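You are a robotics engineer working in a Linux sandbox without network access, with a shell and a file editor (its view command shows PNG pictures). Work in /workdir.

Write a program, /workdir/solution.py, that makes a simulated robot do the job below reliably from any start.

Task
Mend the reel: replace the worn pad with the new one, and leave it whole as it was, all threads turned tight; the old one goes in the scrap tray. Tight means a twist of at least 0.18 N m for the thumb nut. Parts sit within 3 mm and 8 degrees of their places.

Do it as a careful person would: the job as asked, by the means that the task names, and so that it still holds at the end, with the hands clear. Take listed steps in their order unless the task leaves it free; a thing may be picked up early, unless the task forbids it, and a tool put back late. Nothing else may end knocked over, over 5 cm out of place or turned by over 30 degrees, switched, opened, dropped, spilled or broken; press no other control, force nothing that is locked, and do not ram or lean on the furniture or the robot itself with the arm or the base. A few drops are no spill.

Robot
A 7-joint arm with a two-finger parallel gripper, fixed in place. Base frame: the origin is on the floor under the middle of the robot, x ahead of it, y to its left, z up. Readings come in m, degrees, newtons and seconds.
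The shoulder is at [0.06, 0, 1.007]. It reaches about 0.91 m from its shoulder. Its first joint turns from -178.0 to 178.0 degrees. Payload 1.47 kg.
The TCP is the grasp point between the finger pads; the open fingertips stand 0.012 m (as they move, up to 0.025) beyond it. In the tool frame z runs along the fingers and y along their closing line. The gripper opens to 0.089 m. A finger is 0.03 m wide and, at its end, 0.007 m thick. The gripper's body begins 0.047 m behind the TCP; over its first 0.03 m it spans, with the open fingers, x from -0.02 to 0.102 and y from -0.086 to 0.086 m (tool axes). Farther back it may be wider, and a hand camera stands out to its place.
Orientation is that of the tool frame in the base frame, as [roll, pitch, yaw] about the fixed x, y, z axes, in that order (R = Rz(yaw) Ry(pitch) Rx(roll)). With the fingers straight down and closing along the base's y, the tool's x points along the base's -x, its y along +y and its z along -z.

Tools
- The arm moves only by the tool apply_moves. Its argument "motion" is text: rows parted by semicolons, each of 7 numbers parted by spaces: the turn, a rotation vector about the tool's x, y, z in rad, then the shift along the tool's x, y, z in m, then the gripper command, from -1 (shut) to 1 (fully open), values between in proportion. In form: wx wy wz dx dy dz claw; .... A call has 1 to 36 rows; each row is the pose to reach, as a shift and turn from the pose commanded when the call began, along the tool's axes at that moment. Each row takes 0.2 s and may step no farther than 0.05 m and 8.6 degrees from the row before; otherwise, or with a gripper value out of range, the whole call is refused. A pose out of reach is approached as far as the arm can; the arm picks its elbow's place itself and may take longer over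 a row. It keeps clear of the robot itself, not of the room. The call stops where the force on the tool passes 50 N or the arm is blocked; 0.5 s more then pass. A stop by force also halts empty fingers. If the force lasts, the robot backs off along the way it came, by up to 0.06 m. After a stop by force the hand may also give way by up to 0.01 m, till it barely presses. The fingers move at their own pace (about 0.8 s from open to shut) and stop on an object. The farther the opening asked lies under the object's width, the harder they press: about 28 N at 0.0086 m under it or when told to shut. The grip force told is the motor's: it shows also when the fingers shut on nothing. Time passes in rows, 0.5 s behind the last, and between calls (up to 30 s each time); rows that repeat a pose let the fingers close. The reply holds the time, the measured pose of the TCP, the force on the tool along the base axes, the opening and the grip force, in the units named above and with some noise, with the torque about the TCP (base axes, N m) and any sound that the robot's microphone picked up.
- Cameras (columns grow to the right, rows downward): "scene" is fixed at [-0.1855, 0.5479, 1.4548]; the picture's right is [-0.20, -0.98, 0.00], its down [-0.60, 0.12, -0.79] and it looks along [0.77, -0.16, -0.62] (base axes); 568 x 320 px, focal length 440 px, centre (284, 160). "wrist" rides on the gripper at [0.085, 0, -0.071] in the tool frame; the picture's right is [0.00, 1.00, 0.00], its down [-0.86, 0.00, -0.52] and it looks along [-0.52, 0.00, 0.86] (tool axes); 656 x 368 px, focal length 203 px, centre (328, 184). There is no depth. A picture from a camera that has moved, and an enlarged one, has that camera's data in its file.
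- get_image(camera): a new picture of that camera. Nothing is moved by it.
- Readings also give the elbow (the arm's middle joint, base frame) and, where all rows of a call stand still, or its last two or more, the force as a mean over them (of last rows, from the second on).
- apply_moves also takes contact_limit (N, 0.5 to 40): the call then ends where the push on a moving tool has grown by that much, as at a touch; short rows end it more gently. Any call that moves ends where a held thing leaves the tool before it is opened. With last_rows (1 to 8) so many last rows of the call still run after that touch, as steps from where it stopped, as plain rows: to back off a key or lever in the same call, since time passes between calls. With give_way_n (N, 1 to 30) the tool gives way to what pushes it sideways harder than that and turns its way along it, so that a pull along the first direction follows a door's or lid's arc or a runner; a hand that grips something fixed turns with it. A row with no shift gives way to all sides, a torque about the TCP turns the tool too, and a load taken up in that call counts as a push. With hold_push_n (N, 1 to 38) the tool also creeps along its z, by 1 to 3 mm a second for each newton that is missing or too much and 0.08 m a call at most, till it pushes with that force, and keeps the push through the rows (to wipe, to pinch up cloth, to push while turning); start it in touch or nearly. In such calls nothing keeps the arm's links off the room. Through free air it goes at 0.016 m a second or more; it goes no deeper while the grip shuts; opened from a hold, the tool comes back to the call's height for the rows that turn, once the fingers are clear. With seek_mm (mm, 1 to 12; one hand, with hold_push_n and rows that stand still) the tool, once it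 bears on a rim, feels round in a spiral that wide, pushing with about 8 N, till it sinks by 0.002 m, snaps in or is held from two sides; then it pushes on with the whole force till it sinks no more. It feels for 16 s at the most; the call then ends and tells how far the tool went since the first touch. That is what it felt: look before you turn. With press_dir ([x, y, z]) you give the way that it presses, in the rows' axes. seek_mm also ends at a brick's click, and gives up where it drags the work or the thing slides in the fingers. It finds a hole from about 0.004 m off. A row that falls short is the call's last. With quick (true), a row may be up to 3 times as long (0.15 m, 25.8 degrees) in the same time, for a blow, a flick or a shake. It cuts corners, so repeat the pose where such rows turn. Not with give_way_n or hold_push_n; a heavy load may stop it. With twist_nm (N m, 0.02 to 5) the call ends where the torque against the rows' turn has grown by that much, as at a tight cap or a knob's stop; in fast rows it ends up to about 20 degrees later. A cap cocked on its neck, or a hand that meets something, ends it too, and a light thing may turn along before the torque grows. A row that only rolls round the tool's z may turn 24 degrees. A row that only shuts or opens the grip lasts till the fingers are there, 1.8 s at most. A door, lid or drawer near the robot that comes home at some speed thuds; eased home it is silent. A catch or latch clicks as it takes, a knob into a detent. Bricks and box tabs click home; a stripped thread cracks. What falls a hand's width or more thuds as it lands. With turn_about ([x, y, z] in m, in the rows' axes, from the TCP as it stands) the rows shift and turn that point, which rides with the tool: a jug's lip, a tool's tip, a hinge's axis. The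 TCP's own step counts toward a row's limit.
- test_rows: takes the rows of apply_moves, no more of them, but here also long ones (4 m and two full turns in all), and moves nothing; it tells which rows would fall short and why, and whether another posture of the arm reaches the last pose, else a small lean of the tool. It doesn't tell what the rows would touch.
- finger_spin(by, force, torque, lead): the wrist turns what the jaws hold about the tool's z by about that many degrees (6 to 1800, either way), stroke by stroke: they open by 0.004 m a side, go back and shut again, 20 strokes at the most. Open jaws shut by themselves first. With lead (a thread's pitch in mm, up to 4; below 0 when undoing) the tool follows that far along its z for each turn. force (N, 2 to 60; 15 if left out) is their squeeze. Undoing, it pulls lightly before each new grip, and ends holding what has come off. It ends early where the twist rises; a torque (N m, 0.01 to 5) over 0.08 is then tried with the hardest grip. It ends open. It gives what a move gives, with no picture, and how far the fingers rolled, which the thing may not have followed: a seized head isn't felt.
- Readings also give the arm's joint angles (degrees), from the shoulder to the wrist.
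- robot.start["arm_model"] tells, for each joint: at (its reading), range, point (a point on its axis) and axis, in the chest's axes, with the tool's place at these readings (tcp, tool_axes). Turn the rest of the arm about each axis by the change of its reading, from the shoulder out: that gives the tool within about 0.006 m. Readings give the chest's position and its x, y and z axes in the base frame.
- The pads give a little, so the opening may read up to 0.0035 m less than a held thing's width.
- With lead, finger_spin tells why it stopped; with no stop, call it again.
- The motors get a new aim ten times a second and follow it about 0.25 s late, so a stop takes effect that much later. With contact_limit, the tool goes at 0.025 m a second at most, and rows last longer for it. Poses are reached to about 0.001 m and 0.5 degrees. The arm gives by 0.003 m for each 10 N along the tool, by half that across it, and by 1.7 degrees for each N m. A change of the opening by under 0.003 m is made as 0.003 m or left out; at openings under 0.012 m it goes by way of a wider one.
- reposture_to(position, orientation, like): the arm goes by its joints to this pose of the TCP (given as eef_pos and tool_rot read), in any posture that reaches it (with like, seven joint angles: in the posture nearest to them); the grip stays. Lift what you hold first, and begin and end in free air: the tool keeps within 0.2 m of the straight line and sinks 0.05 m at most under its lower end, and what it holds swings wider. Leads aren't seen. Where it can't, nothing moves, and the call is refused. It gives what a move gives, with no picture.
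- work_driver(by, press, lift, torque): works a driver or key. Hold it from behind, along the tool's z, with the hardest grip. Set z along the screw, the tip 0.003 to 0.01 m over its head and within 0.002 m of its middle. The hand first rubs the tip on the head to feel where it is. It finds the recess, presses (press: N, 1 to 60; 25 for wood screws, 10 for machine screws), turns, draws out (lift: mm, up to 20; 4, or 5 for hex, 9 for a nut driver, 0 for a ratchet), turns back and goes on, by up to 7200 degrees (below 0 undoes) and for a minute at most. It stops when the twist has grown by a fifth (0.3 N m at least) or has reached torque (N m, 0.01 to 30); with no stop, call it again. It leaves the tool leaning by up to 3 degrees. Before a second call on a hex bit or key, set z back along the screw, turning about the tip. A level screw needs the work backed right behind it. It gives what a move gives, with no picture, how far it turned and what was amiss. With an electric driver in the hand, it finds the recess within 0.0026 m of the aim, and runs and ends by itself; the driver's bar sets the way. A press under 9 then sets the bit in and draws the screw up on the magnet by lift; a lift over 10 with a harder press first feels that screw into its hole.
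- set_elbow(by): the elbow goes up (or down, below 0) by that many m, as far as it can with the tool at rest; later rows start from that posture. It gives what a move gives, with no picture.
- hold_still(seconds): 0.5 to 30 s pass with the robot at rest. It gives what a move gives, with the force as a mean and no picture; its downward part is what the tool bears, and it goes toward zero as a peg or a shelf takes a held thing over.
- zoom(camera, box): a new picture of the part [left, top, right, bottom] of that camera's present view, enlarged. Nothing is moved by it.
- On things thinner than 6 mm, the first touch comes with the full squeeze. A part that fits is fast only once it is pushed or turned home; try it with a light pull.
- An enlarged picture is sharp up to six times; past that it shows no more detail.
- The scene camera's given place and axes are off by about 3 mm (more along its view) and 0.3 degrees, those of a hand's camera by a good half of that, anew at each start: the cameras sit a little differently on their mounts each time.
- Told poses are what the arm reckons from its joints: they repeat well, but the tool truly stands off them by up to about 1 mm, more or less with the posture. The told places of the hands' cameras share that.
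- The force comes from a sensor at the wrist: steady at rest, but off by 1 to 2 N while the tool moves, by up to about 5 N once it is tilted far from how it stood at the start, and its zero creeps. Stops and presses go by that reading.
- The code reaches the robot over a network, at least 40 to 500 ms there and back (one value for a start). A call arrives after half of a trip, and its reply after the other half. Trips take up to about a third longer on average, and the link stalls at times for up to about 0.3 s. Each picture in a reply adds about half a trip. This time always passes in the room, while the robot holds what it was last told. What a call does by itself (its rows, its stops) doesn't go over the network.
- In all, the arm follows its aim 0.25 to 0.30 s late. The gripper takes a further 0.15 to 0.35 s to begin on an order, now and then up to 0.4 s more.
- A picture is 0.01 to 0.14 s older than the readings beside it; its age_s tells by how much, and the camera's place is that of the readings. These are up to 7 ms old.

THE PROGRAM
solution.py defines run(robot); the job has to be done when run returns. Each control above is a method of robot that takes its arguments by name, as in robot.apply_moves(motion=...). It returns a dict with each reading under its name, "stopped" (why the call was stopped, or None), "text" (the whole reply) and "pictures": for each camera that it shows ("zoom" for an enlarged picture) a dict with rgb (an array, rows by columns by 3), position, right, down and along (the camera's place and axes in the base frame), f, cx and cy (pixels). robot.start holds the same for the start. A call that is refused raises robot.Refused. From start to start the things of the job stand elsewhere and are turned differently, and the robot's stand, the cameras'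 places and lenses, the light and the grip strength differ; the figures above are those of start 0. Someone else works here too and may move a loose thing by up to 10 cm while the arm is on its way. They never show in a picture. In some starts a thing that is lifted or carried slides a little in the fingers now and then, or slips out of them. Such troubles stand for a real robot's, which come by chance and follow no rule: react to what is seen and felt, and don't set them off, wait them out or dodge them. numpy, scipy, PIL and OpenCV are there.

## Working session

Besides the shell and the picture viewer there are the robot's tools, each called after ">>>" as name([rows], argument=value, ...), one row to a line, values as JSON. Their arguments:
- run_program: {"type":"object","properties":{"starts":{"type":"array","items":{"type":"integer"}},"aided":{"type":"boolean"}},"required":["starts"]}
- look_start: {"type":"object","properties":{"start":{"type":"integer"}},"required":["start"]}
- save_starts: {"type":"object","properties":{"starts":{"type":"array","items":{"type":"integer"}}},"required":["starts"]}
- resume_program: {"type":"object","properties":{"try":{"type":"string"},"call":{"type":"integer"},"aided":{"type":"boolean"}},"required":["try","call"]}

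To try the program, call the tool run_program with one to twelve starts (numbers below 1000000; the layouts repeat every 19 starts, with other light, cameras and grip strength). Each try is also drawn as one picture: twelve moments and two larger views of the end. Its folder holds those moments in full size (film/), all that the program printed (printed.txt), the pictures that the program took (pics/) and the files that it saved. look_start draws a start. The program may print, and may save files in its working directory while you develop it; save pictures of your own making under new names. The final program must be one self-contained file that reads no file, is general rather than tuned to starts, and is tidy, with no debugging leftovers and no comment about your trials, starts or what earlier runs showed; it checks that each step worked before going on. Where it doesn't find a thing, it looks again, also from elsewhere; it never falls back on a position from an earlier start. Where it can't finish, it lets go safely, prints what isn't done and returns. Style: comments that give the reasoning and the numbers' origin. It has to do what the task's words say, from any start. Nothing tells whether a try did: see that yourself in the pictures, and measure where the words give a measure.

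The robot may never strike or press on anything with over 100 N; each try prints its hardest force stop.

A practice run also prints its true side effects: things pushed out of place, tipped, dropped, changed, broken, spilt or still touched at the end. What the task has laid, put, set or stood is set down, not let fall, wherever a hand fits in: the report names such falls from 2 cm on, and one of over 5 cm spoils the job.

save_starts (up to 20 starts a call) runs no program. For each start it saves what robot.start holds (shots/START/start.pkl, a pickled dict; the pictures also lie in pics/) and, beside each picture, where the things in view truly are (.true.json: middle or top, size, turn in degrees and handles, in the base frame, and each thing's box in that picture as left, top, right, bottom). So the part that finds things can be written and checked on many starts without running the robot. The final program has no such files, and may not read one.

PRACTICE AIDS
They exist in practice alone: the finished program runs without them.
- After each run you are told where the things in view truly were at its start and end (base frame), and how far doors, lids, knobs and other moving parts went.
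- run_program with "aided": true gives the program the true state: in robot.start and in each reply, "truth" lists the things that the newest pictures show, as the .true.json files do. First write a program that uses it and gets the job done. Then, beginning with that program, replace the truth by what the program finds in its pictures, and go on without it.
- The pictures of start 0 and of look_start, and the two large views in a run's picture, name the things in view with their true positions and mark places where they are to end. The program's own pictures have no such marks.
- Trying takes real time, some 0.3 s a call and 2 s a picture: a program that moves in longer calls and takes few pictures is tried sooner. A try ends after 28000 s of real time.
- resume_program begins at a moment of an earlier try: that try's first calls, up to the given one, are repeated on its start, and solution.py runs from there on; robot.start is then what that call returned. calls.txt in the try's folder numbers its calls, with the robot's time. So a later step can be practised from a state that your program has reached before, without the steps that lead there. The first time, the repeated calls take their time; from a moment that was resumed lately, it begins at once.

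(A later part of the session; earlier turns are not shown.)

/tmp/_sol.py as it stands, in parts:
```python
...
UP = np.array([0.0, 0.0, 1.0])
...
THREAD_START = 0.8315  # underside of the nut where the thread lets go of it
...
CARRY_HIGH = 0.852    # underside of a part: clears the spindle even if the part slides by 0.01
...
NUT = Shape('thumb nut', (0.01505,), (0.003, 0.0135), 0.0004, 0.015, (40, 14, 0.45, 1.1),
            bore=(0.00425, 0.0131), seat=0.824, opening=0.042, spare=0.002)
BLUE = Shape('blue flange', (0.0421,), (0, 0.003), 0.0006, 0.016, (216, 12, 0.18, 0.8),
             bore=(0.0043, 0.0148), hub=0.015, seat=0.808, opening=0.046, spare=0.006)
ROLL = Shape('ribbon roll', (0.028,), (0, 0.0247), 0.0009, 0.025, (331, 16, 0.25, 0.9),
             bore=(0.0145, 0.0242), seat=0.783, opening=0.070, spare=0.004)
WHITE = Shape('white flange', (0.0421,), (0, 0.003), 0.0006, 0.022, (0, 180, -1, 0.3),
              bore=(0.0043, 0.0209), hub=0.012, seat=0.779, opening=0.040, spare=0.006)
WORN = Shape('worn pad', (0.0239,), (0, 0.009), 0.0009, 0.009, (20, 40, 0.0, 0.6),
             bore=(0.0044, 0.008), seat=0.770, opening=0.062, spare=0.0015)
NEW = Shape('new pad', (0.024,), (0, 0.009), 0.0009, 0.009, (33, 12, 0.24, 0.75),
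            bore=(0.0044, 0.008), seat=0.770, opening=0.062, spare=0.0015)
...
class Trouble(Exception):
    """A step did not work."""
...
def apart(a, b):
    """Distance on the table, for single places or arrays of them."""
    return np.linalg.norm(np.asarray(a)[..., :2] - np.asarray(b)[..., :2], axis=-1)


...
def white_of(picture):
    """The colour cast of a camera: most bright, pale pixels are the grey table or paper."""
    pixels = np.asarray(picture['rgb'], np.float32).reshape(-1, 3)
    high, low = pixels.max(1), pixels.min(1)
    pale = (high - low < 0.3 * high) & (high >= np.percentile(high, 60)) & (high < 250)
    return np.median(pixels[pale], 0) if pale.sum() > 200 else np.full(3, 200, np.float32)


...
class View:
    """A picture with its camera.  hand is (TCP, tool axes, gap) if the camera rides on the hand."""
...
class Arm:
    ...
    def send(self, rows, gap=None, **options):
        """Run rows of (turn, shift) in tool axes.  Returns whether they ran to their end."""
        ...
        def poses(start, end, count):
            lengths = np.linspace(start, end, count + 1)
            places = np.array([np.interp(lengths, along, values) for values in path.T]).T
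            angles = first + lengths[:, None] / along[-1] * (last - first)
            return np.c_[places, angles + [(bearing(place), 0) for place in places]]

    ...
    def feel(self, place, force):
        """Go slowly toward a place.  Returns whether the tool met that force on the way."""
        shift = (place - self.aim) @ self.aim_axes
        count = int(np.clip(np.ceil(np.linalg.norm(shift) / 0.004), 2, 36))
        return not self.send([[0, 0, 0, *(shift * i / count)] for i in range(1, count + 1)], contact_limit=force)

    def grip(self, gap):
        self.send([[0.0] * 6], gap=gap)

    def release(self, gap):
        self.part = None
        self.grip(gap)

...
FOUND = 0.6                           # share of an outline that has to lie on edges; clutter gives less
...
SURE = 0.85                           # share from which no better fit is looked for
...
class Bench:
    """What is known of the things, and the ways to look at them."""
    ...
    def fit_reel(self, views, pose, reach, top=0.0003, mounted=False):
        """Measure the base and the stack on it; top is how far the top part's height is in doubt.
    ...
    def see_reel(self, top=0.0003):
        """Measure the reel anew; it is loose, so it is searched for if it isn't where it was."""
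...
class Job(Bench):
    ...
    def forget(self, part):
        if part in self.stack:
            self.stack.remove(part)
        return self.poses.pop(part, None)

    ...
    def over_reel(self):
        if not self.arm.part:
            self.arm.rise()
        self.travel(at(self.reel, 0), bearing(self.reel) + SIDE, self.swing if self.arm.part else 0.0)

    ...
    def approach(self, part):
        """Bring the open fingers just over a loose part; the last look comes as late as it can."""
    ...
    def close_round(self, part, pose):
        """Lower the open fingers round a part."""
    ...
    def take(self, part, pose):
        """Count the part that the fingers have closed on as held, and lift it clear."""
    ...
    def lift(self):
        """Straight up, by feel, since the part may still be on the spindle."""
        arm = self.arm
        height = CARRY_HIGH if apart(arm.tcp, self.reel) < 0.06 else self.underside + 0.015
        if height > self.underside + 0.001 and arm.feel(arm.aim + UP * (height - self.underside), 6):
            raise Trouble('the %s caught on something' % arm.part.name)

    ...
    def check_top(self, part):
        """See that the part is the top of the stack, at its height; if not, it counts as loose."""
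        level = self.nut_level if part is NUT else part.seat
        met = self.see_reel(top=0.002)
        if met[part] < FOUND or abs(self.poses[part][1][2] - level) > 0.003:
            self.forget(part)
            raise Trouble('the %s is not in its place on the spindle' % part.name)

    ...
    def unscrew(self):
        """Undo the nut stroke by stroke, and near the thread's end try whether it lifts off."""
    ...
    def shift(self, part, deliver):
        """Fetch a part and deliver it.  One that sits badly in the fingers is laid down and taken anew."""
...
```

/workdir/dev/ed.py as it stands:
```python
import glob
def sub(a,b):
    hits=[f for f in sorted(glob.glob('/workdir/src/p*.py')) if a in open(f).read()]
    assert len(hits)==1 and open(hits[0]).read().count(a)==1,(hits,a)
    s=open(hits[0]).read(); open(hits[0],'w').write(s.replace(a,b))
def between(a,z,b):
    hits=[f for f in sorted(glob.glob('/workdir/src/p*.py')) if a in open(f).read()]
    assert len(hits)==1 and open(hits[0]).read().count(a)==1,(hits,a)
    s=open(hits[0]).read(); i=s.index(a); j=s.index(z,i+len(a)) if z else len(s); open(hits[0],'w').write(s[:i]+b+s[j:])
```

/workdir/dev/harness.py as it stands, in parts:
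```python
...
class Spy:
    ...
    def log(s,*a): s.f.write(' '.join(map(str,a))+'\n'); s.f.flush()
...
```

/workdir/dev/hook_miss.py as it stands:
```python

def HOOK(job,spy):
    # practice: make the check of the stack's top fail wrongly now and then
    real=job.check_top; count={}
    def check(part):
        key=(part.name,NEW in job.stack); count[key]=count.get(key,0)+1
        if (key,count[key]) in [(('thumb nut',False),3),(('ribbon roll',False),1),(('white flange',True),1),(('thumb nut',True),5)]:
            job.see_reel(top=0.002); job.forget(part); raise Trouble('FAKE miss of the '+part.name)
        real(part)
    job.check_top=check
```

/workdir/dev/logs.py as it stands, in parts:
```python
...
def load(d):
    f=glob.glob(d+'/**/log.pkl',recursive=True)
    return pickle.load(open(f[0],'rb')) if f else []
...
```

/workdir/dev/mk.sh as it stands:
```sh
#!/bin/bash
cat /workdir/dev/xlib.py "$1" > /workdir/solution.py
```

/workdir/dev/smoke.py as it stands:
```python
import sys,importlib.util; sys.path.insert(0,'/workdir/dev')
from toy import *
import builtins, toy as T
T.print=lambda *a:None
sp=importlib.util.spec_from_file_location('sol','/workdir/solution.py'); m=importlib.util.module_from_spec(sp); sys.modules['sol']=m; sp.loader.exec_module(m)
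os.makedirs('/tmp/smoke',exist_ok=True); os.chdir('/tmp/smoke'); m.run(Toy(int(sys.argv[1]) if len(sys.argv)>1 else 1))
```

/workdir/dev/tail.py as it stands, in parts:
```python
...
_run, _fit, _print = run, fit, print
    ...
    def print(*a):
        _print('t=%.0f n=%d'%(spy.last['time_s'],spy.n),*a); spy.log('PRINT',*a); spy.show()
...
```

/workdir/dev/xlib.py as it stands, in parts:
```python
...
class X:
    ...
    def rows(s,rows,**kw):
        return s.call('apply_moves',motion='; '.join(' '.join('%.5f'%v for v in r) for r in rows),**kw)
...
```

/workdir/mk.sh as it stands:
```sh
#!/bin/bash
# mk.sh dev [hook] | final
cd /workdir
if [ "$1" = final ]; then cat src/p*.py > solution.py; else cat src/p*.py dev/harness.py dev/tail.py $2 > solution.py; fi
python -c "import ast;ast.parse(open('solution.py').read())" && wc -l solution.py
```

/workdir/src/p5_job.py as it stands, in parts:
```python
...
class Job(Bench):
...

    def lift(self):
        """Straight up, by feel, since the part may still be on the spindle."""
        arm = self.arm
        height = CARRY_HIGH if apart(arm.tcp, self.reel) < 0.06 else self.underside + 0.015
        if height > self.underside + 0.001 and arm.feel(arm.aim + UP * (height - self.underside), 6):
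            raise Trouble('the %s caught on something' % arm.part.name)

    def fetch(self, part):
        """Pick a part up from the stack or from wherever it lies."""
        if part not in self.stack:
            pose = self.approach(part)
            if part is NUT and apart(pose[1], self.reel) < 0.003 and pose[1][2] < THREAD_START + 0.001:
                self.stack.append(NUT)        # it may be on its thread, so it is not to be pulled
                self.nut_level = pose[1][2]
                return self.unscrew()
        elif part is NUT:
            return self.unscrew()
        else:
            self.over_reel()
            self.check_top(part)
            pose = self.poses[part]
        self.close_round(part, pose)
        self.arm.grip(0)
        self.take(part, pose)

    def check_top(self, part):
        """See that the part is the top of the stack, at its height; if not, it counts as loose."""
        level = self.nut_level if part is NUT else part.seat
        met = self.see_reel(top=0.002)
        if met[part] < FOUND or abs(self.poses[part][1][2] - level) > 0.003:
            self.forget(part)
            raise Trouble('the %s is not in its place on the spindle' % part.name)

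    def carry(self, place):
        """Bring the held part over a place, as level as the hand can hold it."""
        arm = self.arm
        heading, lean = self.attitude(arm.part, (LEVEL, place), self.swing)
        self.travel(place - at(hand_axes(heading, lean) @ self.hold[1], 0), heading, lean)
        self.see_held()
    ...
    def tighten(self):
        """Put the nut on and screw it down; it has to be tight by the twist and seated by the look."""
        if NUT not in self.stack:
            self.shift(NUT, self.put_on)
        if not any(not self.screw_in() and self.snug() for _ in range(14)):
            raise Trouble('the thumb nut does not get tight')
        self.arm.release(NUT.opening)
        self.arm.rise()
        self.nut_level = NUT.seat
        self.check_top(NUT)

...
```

```bash
cd /workdir && awk -v a=87 -v b=100 '$1 ~ /^[0-9]+$/ {p=($1>=a && $1<=b)} p' runs/017_start85/log.txt | cut -c1-170 | grep -v "^    [a-z]"; echo; awk -v a=172 -v b=186 '$1 ~ /^[0-9]+$/ {p=($1>=a && $1<=b)} p' runs/017_start85/log.txt | cut -c1-170| grep -v "^    [a-z]"
```

```text
87 zoom 
      fit fetch>see_reel>fit_reel reel 1.00 spindle 0.82 white 1.00 ribbon 0.99 | ribbon roll [0.2364, 0.4216, 0.7827] tilt 0.0 reel [0.2364, 0.4216] yaw 72.9
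PRINT Trying again: FAKE miss of the ribbon roll.
88 [3s] mv1  t 157.4 [0.2366, 0.4218, 0.8847] [-180.0, -0.3, -135.0] F [-0.3, -0.3, -0.2] T [0.05, -0.06, 0.0] gap 0.0585 0.0 J [15, 6, 53, 127, -6, 50, -153]  
89 [2s] mv1  t 158.3 [0.2364, 0.422, 0.9147] [-180.0, -0.3, -135.0] F [-0.2, -0.5, 0.0] T [0.06, -0.04, -0.01] gap 0.0585 0.0 J [14, 2, 53, 124, -2, 55, -156]  
90 get_image 
      fit fetch>approach>whereabouts>candidates>recognise reel 1.00 spindle 0.87 white 0.86 | white flange [0.2364, 0.4216, 0.779] tilt 0.0 reel [0.2364, 0.4216] yaw 72.9
      fit fetch>approach>whereabouts>candidates>recognise ribbon 0.40 reel 1.00 spindle 0.87 white 0.92 | white flange [0.2364, 0.4216, 0.779] tilt 0.0 reel [0.2364, 0.42
      fit fetch>approach>whereabouts>candidates>recognise ribbon 0.47 reel 1.00 spindle 0.87 white 0.91 | white flange [0.2364, 0.4216, 0.779] tilt 0.0 reel [0.2364, 0.42
      fit fetch>approach>whereabouts>candidates>recognise ribbon 0.56 reel 1.00 spindle 0.87 white 0.98 | white flange [0.2364, 0.4216, 0.779] tilt 0.0 reel [0.2364, 0.42
      fit fetch>approach>whereabouts>candidates>recognise ribbon 0.87 reel 1.00 spindle 0.88 white 0.98 | white flange [0.2364, 0.4216, 0.779] tilt 0.0 reel [0.2364, 0.42
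      fit fetch>approach>whereabouts>candidates>recognise ribbon 0.27 reel 1.00 white 1.00 | white flange [0.2364, 0.4216, 0.779] tilt 0.0 reel [0.2364, 0.4216] yaw 72.9
      fit fetch>approach>whereabouts>candidates>recognise ribbon 0.87 reel 1.00 spindle 0.88 white 0.98 | white flange [0.2364, 0.4216, 0.779] tilt 0.0 reel [0.2364, 0.42
91 [9s] mv2  t 162.2 [0.2362, 0.4212, 0.8849] [179.8, 0.7, -142.8] F [-0.3, -0.3, -0.2] T [0.05, -0.06, 0.0] gap 0.0585 0.1 J [15, 5, 53, 128, -6, 48, -146]  
92 zoom 
      fit fetch>approach>confirm>recognise ribbon 0.98 reel 1.00 spindle 0.80 white 1.00 | white flange [0.2364, 0.4216, 0.779] tilt 0.0 reel [0.2364, 0.4216] yaw 72.9
93 [5s] mv2  t 164.3 [0.236, 0.4215, 0.8726] [179.9, 0.3, -138.0] F [-0.2, -0.3, -0.1] T [0.04, -0.03, 0.01] gap 0.0705 0.1 J [16, 7, 52, 128, -8, 47, -149]  
94 zoom 
      fit fetch>approach>confirm>recognise ribbon 0.98 reel 1.00 spindle 0.82 white 1.00 | white flange [0.2364, 0.4216, 0.779] tilt 0.0 reel [0.2364, 0.4216] yaw 72.9
95 [10s] mv17 {'contact_limit': 4} t 168.6 [0.2366, 0.4216, 0.8081] [179.9, 0.2, -138.0] F [-0.4, -0.2, -0.1] T [0.05, -0.06, -0.01] gap 0.0705 0.0 J [21, 18, 46, 130, -2
96 [13s] mv1  t 170.7 [0.2369, 0.4217, 0.8084] [179.9, 0.3, -138.0] F [-0.4, -0.2, 0.0] T [0.05, -0.07, 0.0] gap 0.0561 28.0 J [21, 18, 47, 130, -21, 39, -140]  
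97 [20s] mv18 {'contact_limit': 6} t 174.9 [0.2361, 0.4217, 0.878] [179.9, 0.3, -138.0] F [-0.2, -0.4, -0.6] T [0.05, -0.05, 0.0] gap 0.0561 27.7 J [15, 7, 53, 128, -7, 4
98 zoom 
      fit fetch>take>see_held ribbon 0.99 | ribbon roll [0.236, 0.4218, 0.8524] tilt 0.4 
99 [12s] mv11  t 178.2 [0.2665, 0.259, 0.8127] [179.8, 0.1, -153.4] F [-0.1, -0.3, -0.3] T [0.05, -0.04, 0.0] gap 0.0561 27.2 J [11, -12, 42, 156, 15, 34, -166]  
100 zoom 
      fit park>carry>see_held ribbon 1.00 | ribbon roll [0.266, 0.2593, 0.7869] tilt 0.3 

172 zoom 
      fit build>see_reel>fit_reel reel 1.00 spindle 1.00 white 1.00 | white flange [0.2361, 0.4222, 0.7792] tilt 0.0 reel [0.2363, 0.4218] yaw 72.9
PRINT Trying again: FAKE miss of the white flange.
173 [3s] mv1  t 285.2 [0.2365, 0.4213, 0.8849] [179.7, 0.0, -135.3] F [-0.4, -0.3, 0.0] T [0.06, -0.08, 0.0] gap 0.0516 0.1 J [14, 6, 54, 127, -6, 49, -153]  
174 [2s] mv1  t 286.1 [0.2356, 0.4211, 0.9155] [-179.8, 0.1, -135.3] F [-0.3, 0.0, 0.0] T [0.01, -0.06, 0.0] gap 0.0516 0.2 J [13, 2, 55, 125, -2, 54, -156]  
175 get_image 
      fit build>fetch>approach>whereabouts>candidates>recognise white 0.25 reel 1.00 spindle 0.65 new 0.08 | new pad [0.2363, 0.4218, 0.77] tilt 0.0 reel [0.2363, 0.4218]
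      fit build>fetch>approach>whereabouts>candidates>recognise white 0.14 | white flange [0.3743, 0.2945, 0.74] tilt 0.0 
      fit build>fetch>approach>whereabouts>candidates>recognise white 0.15 | white flange [0.1194, 0.3918, 0.74] tilt 0.0 
      fit build>fetch>approach>whereabouts>candidates>recognise white 0.10 | white flange [0.3579, 0.4946, 0.74] tilt 0.0 
      fit build>fetch>approach>whereabouts>candidates>recognise white 0.78 reel 1.00 spindle 0.73 | new pad [0.2363, 0.4218, 0.77] tilt 0.0 reel [0.2363, 0.4218] yaw 72.9
      fit build>fetch>approach>whereabouts>candidates>recognise white 0.25 reel 1.00 spindle 0.71 new 0.06 | new pad [0.2363, 0.4218, 0.77] tilt 0.0 reel [0.2363, 0.4218]
      fit build>fetch>approach>whereabouts>candidates>recognise white 0.28 reel 1.00 spindle 0.68 new 0.08 | new pad [0.2363, 0.4218, 0.77] tilt 0.0 reel [0.2363, 0.4218]
      fit build>fetch>approach>whereabouts>candidates>recognise white 0.19 | white flange [0.3374, 0.3395, 0.7674] tilt 37.1 
      fit build>fetch>approach>whereabouts>candidates>recognise white 0.58 reel 1.00 spindle 0.73 new 0.08 | new pad [0.2363, 0.4218, 0.77] tilt 0.0 reel [0.2363, 0.4218]
      fit build>fetch>approach>whereabouts>candidates>recognise white 1.00 reel 1.00 spindle 0.82 | new pad [0.2363, 0.4218, 0.77] tilt 0.0 reel [0.2363, 0.4218] yaw 72.9
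      fit build>fetch>approach>whereabouts>candidates>recognise white 0.18 | white flange [0.2916, 0.3333, 0.8295] tilt 13.3 
      fit build>fetch>approach>whereabouts>candidates>recognise white 0.16 | white flange [0.2813, 0.3304, 0.8421] tilt 13.3 
      fit build>fetch>approach>whereabouts>candidates>recognise white 1.00 reel 1.00 spindle 0.82 | new pad [0.2363, 0.4218, 0.77] tilt 0.0 reel [0.2363, 0.4218] yaw 72.9
176 [18s] mv11  t 293.7 [0.2353, 0.4226, 0.8848] [-180.0, 1.1, 147.5] F [-0.3, -0.1, 0.5] T [0.03, -0.07, 0.0] gap 0.0516 0.2 J [19, 6, 50, 127, -7, 50, -74]  
177 zoom 
      fit build>fetch>approach>confirm>recognise white 1.00 reel 1.00 spindle 0.98 | new pad [0.2363, 0.4218, 0.77] tilt 0.0 reel [0.2363, 0.4218] yaw 72.9
178 [8s] mv11  t 297.0 [0.2359, 0.4222, 0.8729] [-179.9, 0.2, -137.4] F [-0.4, -0.2, 0.3] T [0.04, -0.08, 0.0] gap 0.0396 0.1 J [13, 8, 56, 128, -10, 48, -148]  
179 zoom 
      fit build>fetch>approach>confirm>recognise white 1.00 reel 1.00 spindle 1.00 | new pad [0.2363, 0.4218, 0.77] tilt 0.0 reel [0.2363, 0.4218] yaw 72.9
180 [8s] mv16 {'contact_limit': 4} t 301.1 [0.236, 0.4226, 0.8094] [-179.9, 0.2, -137.6] F [-0.2, -0.2, 0.3] T [0.03, -0.05, 0.01] gap 0.0396 0.1 J [19, 19, 49, 130, -22,
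181 [7s] mv1  t 302.7 [0.2366, 0.4224, 0.8098] [-179.8, 0.2, -137.6] F [1.3, -2.0, 0.6] T [0.02, -0.11, 0.0] gap 0.0228 28.4 J [19, 19, 49, 130, -22, 40, -139]  
182 [19s] mv19 {'contact_limit': 6} t 307.2 [0.2366, 0.4231, 0.8836] [-179.8, -0.1, -137.6] F [-0.4, -0.2, -0.3] T [0.04, -0.09, 0.0] gap 0.0228 28.5 J [12, 7, 57, 126, -
183 zoom 
      fit build>fetch>take>see_held white 0.99 | white flange [0.2362, 0.4231, 0.8525] tilt 0.1 
184 [4s] mv1  t 308.2 [0.2358, 0.4218, 0.8831] [179.7, -0.3, -134.9] F [-0.3, -0.3, -0.2] T [0.05, -0.07, 0.0] gap 0.0228 28.2 J [11, 7, 57, 127, -7, 50, -152]  
185 zoom 
      fit build>put_on>centre>see_held white 0.99 | white flange [0.2353, 0.4218, 0.8521] tilt 0.6 
186 zoom 
      fit build>put_on>centre>see_reel>fit_reel reel 1.00 new 1.00 white 1.00 | new pad [0.2361, 0.4214, 0.7699] tilt 0.0 reel [0.2364, 0.4216] yaw 72.9
```

```bash
cd /workdir && cat > dev/nutcheck.py <<'E'
import glob,pickle,sys,types,numpy as np
S=types.ModuleType('S'); sys.modules['S']=S
exec(''.join(open(f).read() for f in sorted(glob.glob('/workdir/src/p*.py'))),S.__dict__)
from multiprocessing import Pool
def one(d):
    P=pickle.load(open(d+'/log.pkl','rb')); out=[]
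    white=S.white_of([p for p in P if 'find_reel' in p['tag']][0]['pic'])
    for p in P:
        if not p.get('fits') or 'fit_reel' not in p['tag'] or 'centre' in p['tag'] or 'prepare' in p['tag']: continue
        f=p['fits'][-1]
        if 'blue flange' not in f: continue
        has='thumb nut' in f
        b=S.Bench.__new__(S.Bench); b.arm=types.SimpleNamespace(part=None); b.poses={}
        b.stack=[S.NEW if 'new pad' in f else S.WORN,S.WHITE,S.ROLL,S.BLUE,S.NUT]
        v=S.View(p['pic'],white,(p['p'],p['R'],p['gap']),p['mount']); r=[]
        for lv in np.linspace(S.NUT.seat,S.THREAD_START,3):
            b.nut_level=lv; m=b.fit_reel([v],f['reel'][0],0.004,0.002)
            r.append((round(m[S.NUT],2),round(b.poses[S.NUT][1][2],4)) if m else (0,0))
        out.append((d[5:],p['n'],has,round(p['p'][2],3),round(f['thumb nut'][0][1][2],4) if has else None,r))
    return out
if __name__=='__main__':
    R=sum(Pool(4).map(one,sorted(glob.glob('runs/016_*')+glob.glob('runs/013_*'))),[])
    no=sorted([r for r in R if not r[2]],key=lambda r:-max(r[5])[0]); yes=sorted([r for r in R if r[2]],key=lambda r:max(r[5])[0])
    print(len(no),len(yes))
    for r in no[:5]+yes[:5]: print(r)
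    print('level err of first>=0.75',np.percentile([abs(next((z for m,z in r[5] if m>=0.75),r[4])-r[4]) for r in yes],[50,90,99,100]))
    print('level err of best',np.percentile([abs(max(r[5])[1]-r[4]) for r in yes],[50,90,99,100]))
E
nproc; OMP_NUM_THREADS=1 timeout 570 python dev/nutcheck.py 2>&1 | sed 's/np.float64//g' | tail -20; grep -l "caught on" runs/*/printed.txt
```

```text
2
46 346
('013_start59', 192, False, (0.885), None, [((0.61), (0.8229)), ((0.33), (0.8265)), ((0.19), (0.8318))])
('013_start60', 53, False, (0.884), None, [((0.57), (0.8224)), ((0.47), (0.8272)), ((0.32), (0.8324))])
('013_start60', 179, False, (0.886), None, [((0.57), (0.8222)), ((0.41), (0.8271)), ((0.38), (0.8329))])
('013_start69', 177, False, (0.885), None, [((0.53), (0.8224)), ((0.36), (0.8272)), ((0.24), (0.8324))])
('013_start69', 52, False, (0.885), None, [((0.52), (0.8225)), ((0.32), (0.8275)), ((0.28), (0.8322))])
('013_start68', 255, True, (0.885), (0.8251), [((0.82), (0.8251)), ((0.72), (0.8257)), ((0.57), (0.8339))])
('013_start68', 253, True, (0.883), (0.8251), [((0.83), (0.8251)), ((0.78), (0.8256)), ((0.58), (0.8337))])
('013_start68', 240, True, (0.852), (0.8253), [((0.91), (0.8253)), ((0.91), (0.8254)), ((0.59), (0.8347))])
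('013_start68', 21, True, (0.852), (0.8254), [((0.91), (0.8254)), ((0.93), (0.8254)), ((0.46), (0.8329))])
('016_start87', 23, True, (0.853), (0.8256), [((0.93), (0.8256)), ((0.91), (0.8256)), ((0.6), (0.8351))])
level err of first>=0.75 [1.000e-04 1.000e-04 6.805e-03 8.900e-03]
level err of best [1.00e-04 2.50e-04 4.55e-04 6.00e-04]
runs/017_start108/printed.txt
runs/017_start89/printed.txt
runs/017_start93/printed.txt
```

```bash
cd /workdir && python - <<'E'
import sys; sys.path.insert(0,'dev')
from ed import *
between("    def lift(self):","    def check_top(self, part):",
'''    def lift(self):
        """Straight up, by feel, since the part may still be on the spindle.  If it catches, it is put back."""
        arm, part, start = self.arm, self.arm.part, self.arm.aim
        height = CARRY_HIGH if apart(arm.tcp, self.reel) < 0.06 else self.underside + 0.015
        if height > self.underside + 0.001 and arm.feel(start + UP * (height - self.underside), 6):
            arm.feel(start - UP * 0.001, 3)
            arm.release(part.opening)
            raise Trouble('the %s caught on something' % part.name)

    def fetch(self, part):
        """Pick a part up from the stack or from wherever it lies."""
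        if part is NUT and self.nut_on_spindle():
            return self.unscrew()
        if part in self.stack:
            self.over_reel()
            self.check_top(part)
            pose = self.poses[part]
        else:
            pose = self.approach(part)
        self.close_round(part, pose)
        self.arm.grip(0)
        self.take(part, pose)

    def nut_on_spindle(self):
        """Whether the nut is on its thread.  One that was lost there is looked for at all heights."""
        if NUT not in [*self.stack, *self.poses, self.arm.part] and apart(self.arm.tcp, self.reel) < 0.06:
            self.over_reel()
            self.stack.append(NUT)
            fits = []
            for level in np.linspace(NUT.seat, THREAD_START, 3):
                self.nut_level = level
                fits.append((self.see_reel(top=0.002)[NUT], self.poses[NUT][1][2]))
            share, self.nut_level = max(fits)
            if share < (FOUND + SURE) / 2:    # the bare hub is as wide as the nut, and half fits it
                self.forget(NUT)
        return NUT in self.stack

''')
sub("""        if NUT not in self.stack:
            self.shift(NUT, self.put_on)""","""        if not self.nut_on_spindle():
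            self.shift(NUT, self.put_on)""")
E
for f in $(grep -l "slipped" runs/*/log.txt); do echo $f; grep -B3 "PRINT.*slipped" $f | grep -v "fit \|^--" | cut -c1-175; done | tail -70
```

```text
runs/012_start30/log.txt
104 zoom 
105 [7s] mv12  t 207.6 [0.5687, 0.4309, 0.8771] [-179.8, 0.0, 163.9] F [0.4, 0.1, 0.1] T [-0.01, 0.06, -0.01] gap 0.036 0.8 j7 -126.2 STOP in row 10: the held thing left the t
PRINT Trying again: the worn pad slipped out of the fingers.
runs/012_start38/log.txt
90 [12s] mv19 {'contact_limit': 5} t 181.0 [0.4435, 0.5615, 0.8096] [-179.7, -0.2, -146.7] F [-0.1, 0.0, 0.0] T [-0.01, -0.02, 0.0] gap 0.0396 0.1 j7 -154.2  
91 [7s] mv1  t 182.6 [0.4435, 0.5614, 0.8096] [179.8, 0.0, -146.7] F [0.0, 0.0, 0.1] T [0.0, 0.0, 0.0] gap 0.0224 27.9 j7 -154.4  
92 [16s] mv19 {'contact_limit': 6} t 185.3 [0.4433, 0.561, 0.8357] [179.8, -0.1, -146.7] F [0.2, -0.1, -1.0] T [-0.05, -0.01, 0.01] gap 0.008 28.2 j7 -154.4 STOP in row 8: the
PRINT Trying again: the white flange slipped out of the fingers.
runs/013_start63/log.txt
141 zoom 
142 [4s] mv11  t 229.2 [0.2956, 0.3978, 0.8384] [179.9, 0.1, -147.0] F [-0.3, 0.4, 0.0] T [-0.06, -0.05, 0.0] gap 0.0 22.1 j7 -155.3 STOP in row 4: the held thing left the too
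PRINT Trying again: the white flange slipped out of the fingers.
runs/013_start74/log.txt
172 zoom 
173 [8s] mv11  t 321.2 [0.4353, 0.5261, 0.8826] [180.0, -0.2, -149.3] F [0.0, 0.2, -0.2] T [-0.03, -0.01, 0.0] gap 0.0 22.6 j7 -148.9 STOP in row 7: the held thing left the to
PRINT Trying again: the blue flange slipped out of the fingers.
runs/016_start77/log.txt
185 zoom 
186 [5s] mv11  t 289.4 [0.3378, 0.4183, 0.8522] [179.9, -0.1, -147.8] F [-0.2, 0.1, 0.1] T [0.0, -0.04, -0.03] gap 0.0 22.5 J [52, 14, 5, 119, -1, 47, -155] STOP in row 5: the
PRINT Trying again: the blue flange slipped out of the fingers.
runs/016_start79/log.txt
92 [4s] mv1  t 160.8 [0.1739, 0.4144, 0.7911] [-179.9, -0.7, -130.4] F [-0.7, -0.5, 0.4] T [0.08, -0.1, 0.0] gap 0.0228 0.1 J [60, 11, 15, 136, -5, 34, -152]  
93 [1s] mv7 {'contact_limit': 3} t 161.4 [0.174, 0.4144, 0.7904] [-179.9, -0.7, -130.4] F [0.1, -0.4, 0.2] T [0.06, 0.01, 0.0] gap 0.0 20.9 J [60, 11, 15, 136, -5, 33, -152] S
PRINT Trying again: the white flange slipped out of the fingers.
runs/016_start93/log.txt
69 zoom 
70 [11s] mv11  t 141.2 [0.2707, 0.5321, 0.8176] [-180.0, -0.2, -136.5] F [-0.5, -0.4, 0.2] T [0.05, -0.07, 0.0] gap 0.0 23.4 J [83, 31, -17, 102, 12, 49, -163] STOP in row 11:
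PRINT Trying again: the blue flange slipped out of the fingers.
109 [12s] mv19 {'contact_limit': 4} t 198.7 [0.4137, 0.5957, 0.8107] [179.8, 0.0, -143.1] F [-0.2, -0.1, 0.4] T [0.03, -0.04, 0.0] gap 0.0398 0.0 J [67, 57, -15, 58, 14, 67, -
110 [8s] mv1  t 200.2 [0.4138, 0.5955, 0.8109] [179.9, 0.0, -143.1] F [0.2, -0.5, 0.9] T [0.0, -0.03, 0.01] gap 0.023 27.8 J [67, 57, -15, 58, 14, 67, -164]  
111 [20s] mv19 {'contact_limit': 6} t 204.5 [0.4145, 0.5957, 0.879] [179.8, 0.1, -143.1] F [-0.1, -0.3, 0.4] T [0.05, -0.03, -0.01] gap 0.0 22.5 J [66, 54, -14, 52, 12, 75, -1
PRINT Trying again: the white flange slipped out of the fingers.
```

```bash
cd /workdir && cat > dev/hook_drop.py <<'E'

def HOOK(job,spy):
    # practice: open the fingers at random moments of a carry, and miss the nut now and then
    rng=np.random.default_rng(int(abs(spy.start['pictures']['wrist']['rgb'][::7,::7].astype(int).sum())))
    arm=job.arm; send=arm.send
    carries=[(p.name,b) for p in (NUT,BLUE,ROLL,WHITE) for b in (False,True)]+[(WORN.name,False),(NEW.name,True)]
    plan={carries[i]:rng.choice([0.0,0.015,0.03,0.045,0.06,0.08,0.11]) for i in rng.choice(10,3,replace=False)}
    _print('plan',{k:float(v) for k,v in plan.items()})
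    def wrapped(rows,gap=None,**o):
        part=arm.part
        key=part and (part.name,NEW in job.stack or part is NEW)
        if key in plan and not o and gap is None and np.any(np.array(rows)[:,3:]):
            P=np.array([arm.aim+arm.aim_axes@r[3:] for r in rows]); d=apart(P,job.reel); d0=apart(arm.aim,job.reel); want=plan[key]+0.003
            hit=np.nonzero(d<want if key[1] else d>want-0.003)[0]
            if len(hit) and job.underside+P[hit[0],2]-arm.aim[2]>0.77:
                k=hit[0]; a=np.array(rows[k-1]) if k else np.zeros(6); da=d[k-1] if k else d0
                s=np.clip((plan[key]-da)/(d[k]-da+1e-9),0.02,1); del plan[key]
                send(list(rows[:k])+[a+s*(np.array(rows[k])-a)])
                arm.part=None; send([[0.0]*6],gap=part.width+0.006); arm.part=part
                _print('DROP',key,'%.3f from the reel'%apart(arm.tcp,job.reel)); spy.log('DROP',key)
                send([[0.0]*6],gap=0)
        return send(rows,gap=gap,**o)
    arm.send=wrapped
    real=job.check_top; count={}; miss=[(('thumb nut',bool(rng.integers(2))),int(rng.integers(1,7)))] if rng.random()<0.5 else []
    def check(part):
        key=(part.name,NEW in job.stack); count[key]=count.get(key,0)+1
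        if (key,count[key]) in miss:
            job.see_reel(top=0.002); job.forget(part); raise Trouble('FAKE miss of the '+part.name)
        real(part)
    job.check_top=check
E
./mk.sh dev dev/hook_miss.py && python dev/smoke.py | tail -7;  ./mk.sh dev dev/hook_drop.py && python dev/smoke.py | tail -14
```

```text
1415 solution.py
t=36 n=28 Trying again: FAKE miss of the thumb nut.
t=124 n=80 Trying again: FAKE miss of the ribbon roll.
t=240 n=165 Trying again: FAKE miss of the white flange.
t=370 n=254 Trying again: FAKE miss of the thumb nut.
t=404 n=275 Done: the reel is whole with the new pad, the nut is tight and the worn pad is in the tray.
real min 1
1435 solution.py
plan {('ribbon roll', True): 0.11, ('blue flange', False): 0.0, ('thumb nut', False): 0.015}
t=36 n=28 Trying again: FAKE miss of the thumb nut.
DROP ('thumb nut', False) 0.015 from the reel
t=96 n=58 Trying again: the thumb nut slipped out of the fingers.
DROP ('blue flange', False) 0.000 from the reel
t=132 n=93 Trying again: the blue flange slipped out of the fingers.
DROP ('ribbon roll', True) 0.110 from the reel
t=278 n=205 Trying again: the ribbon roll slipped out of the fingers.
t=414 n=290 Done: the reel is whole with the new pad, the nut is tight and the worn pad is in the tray.
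real min 1
```

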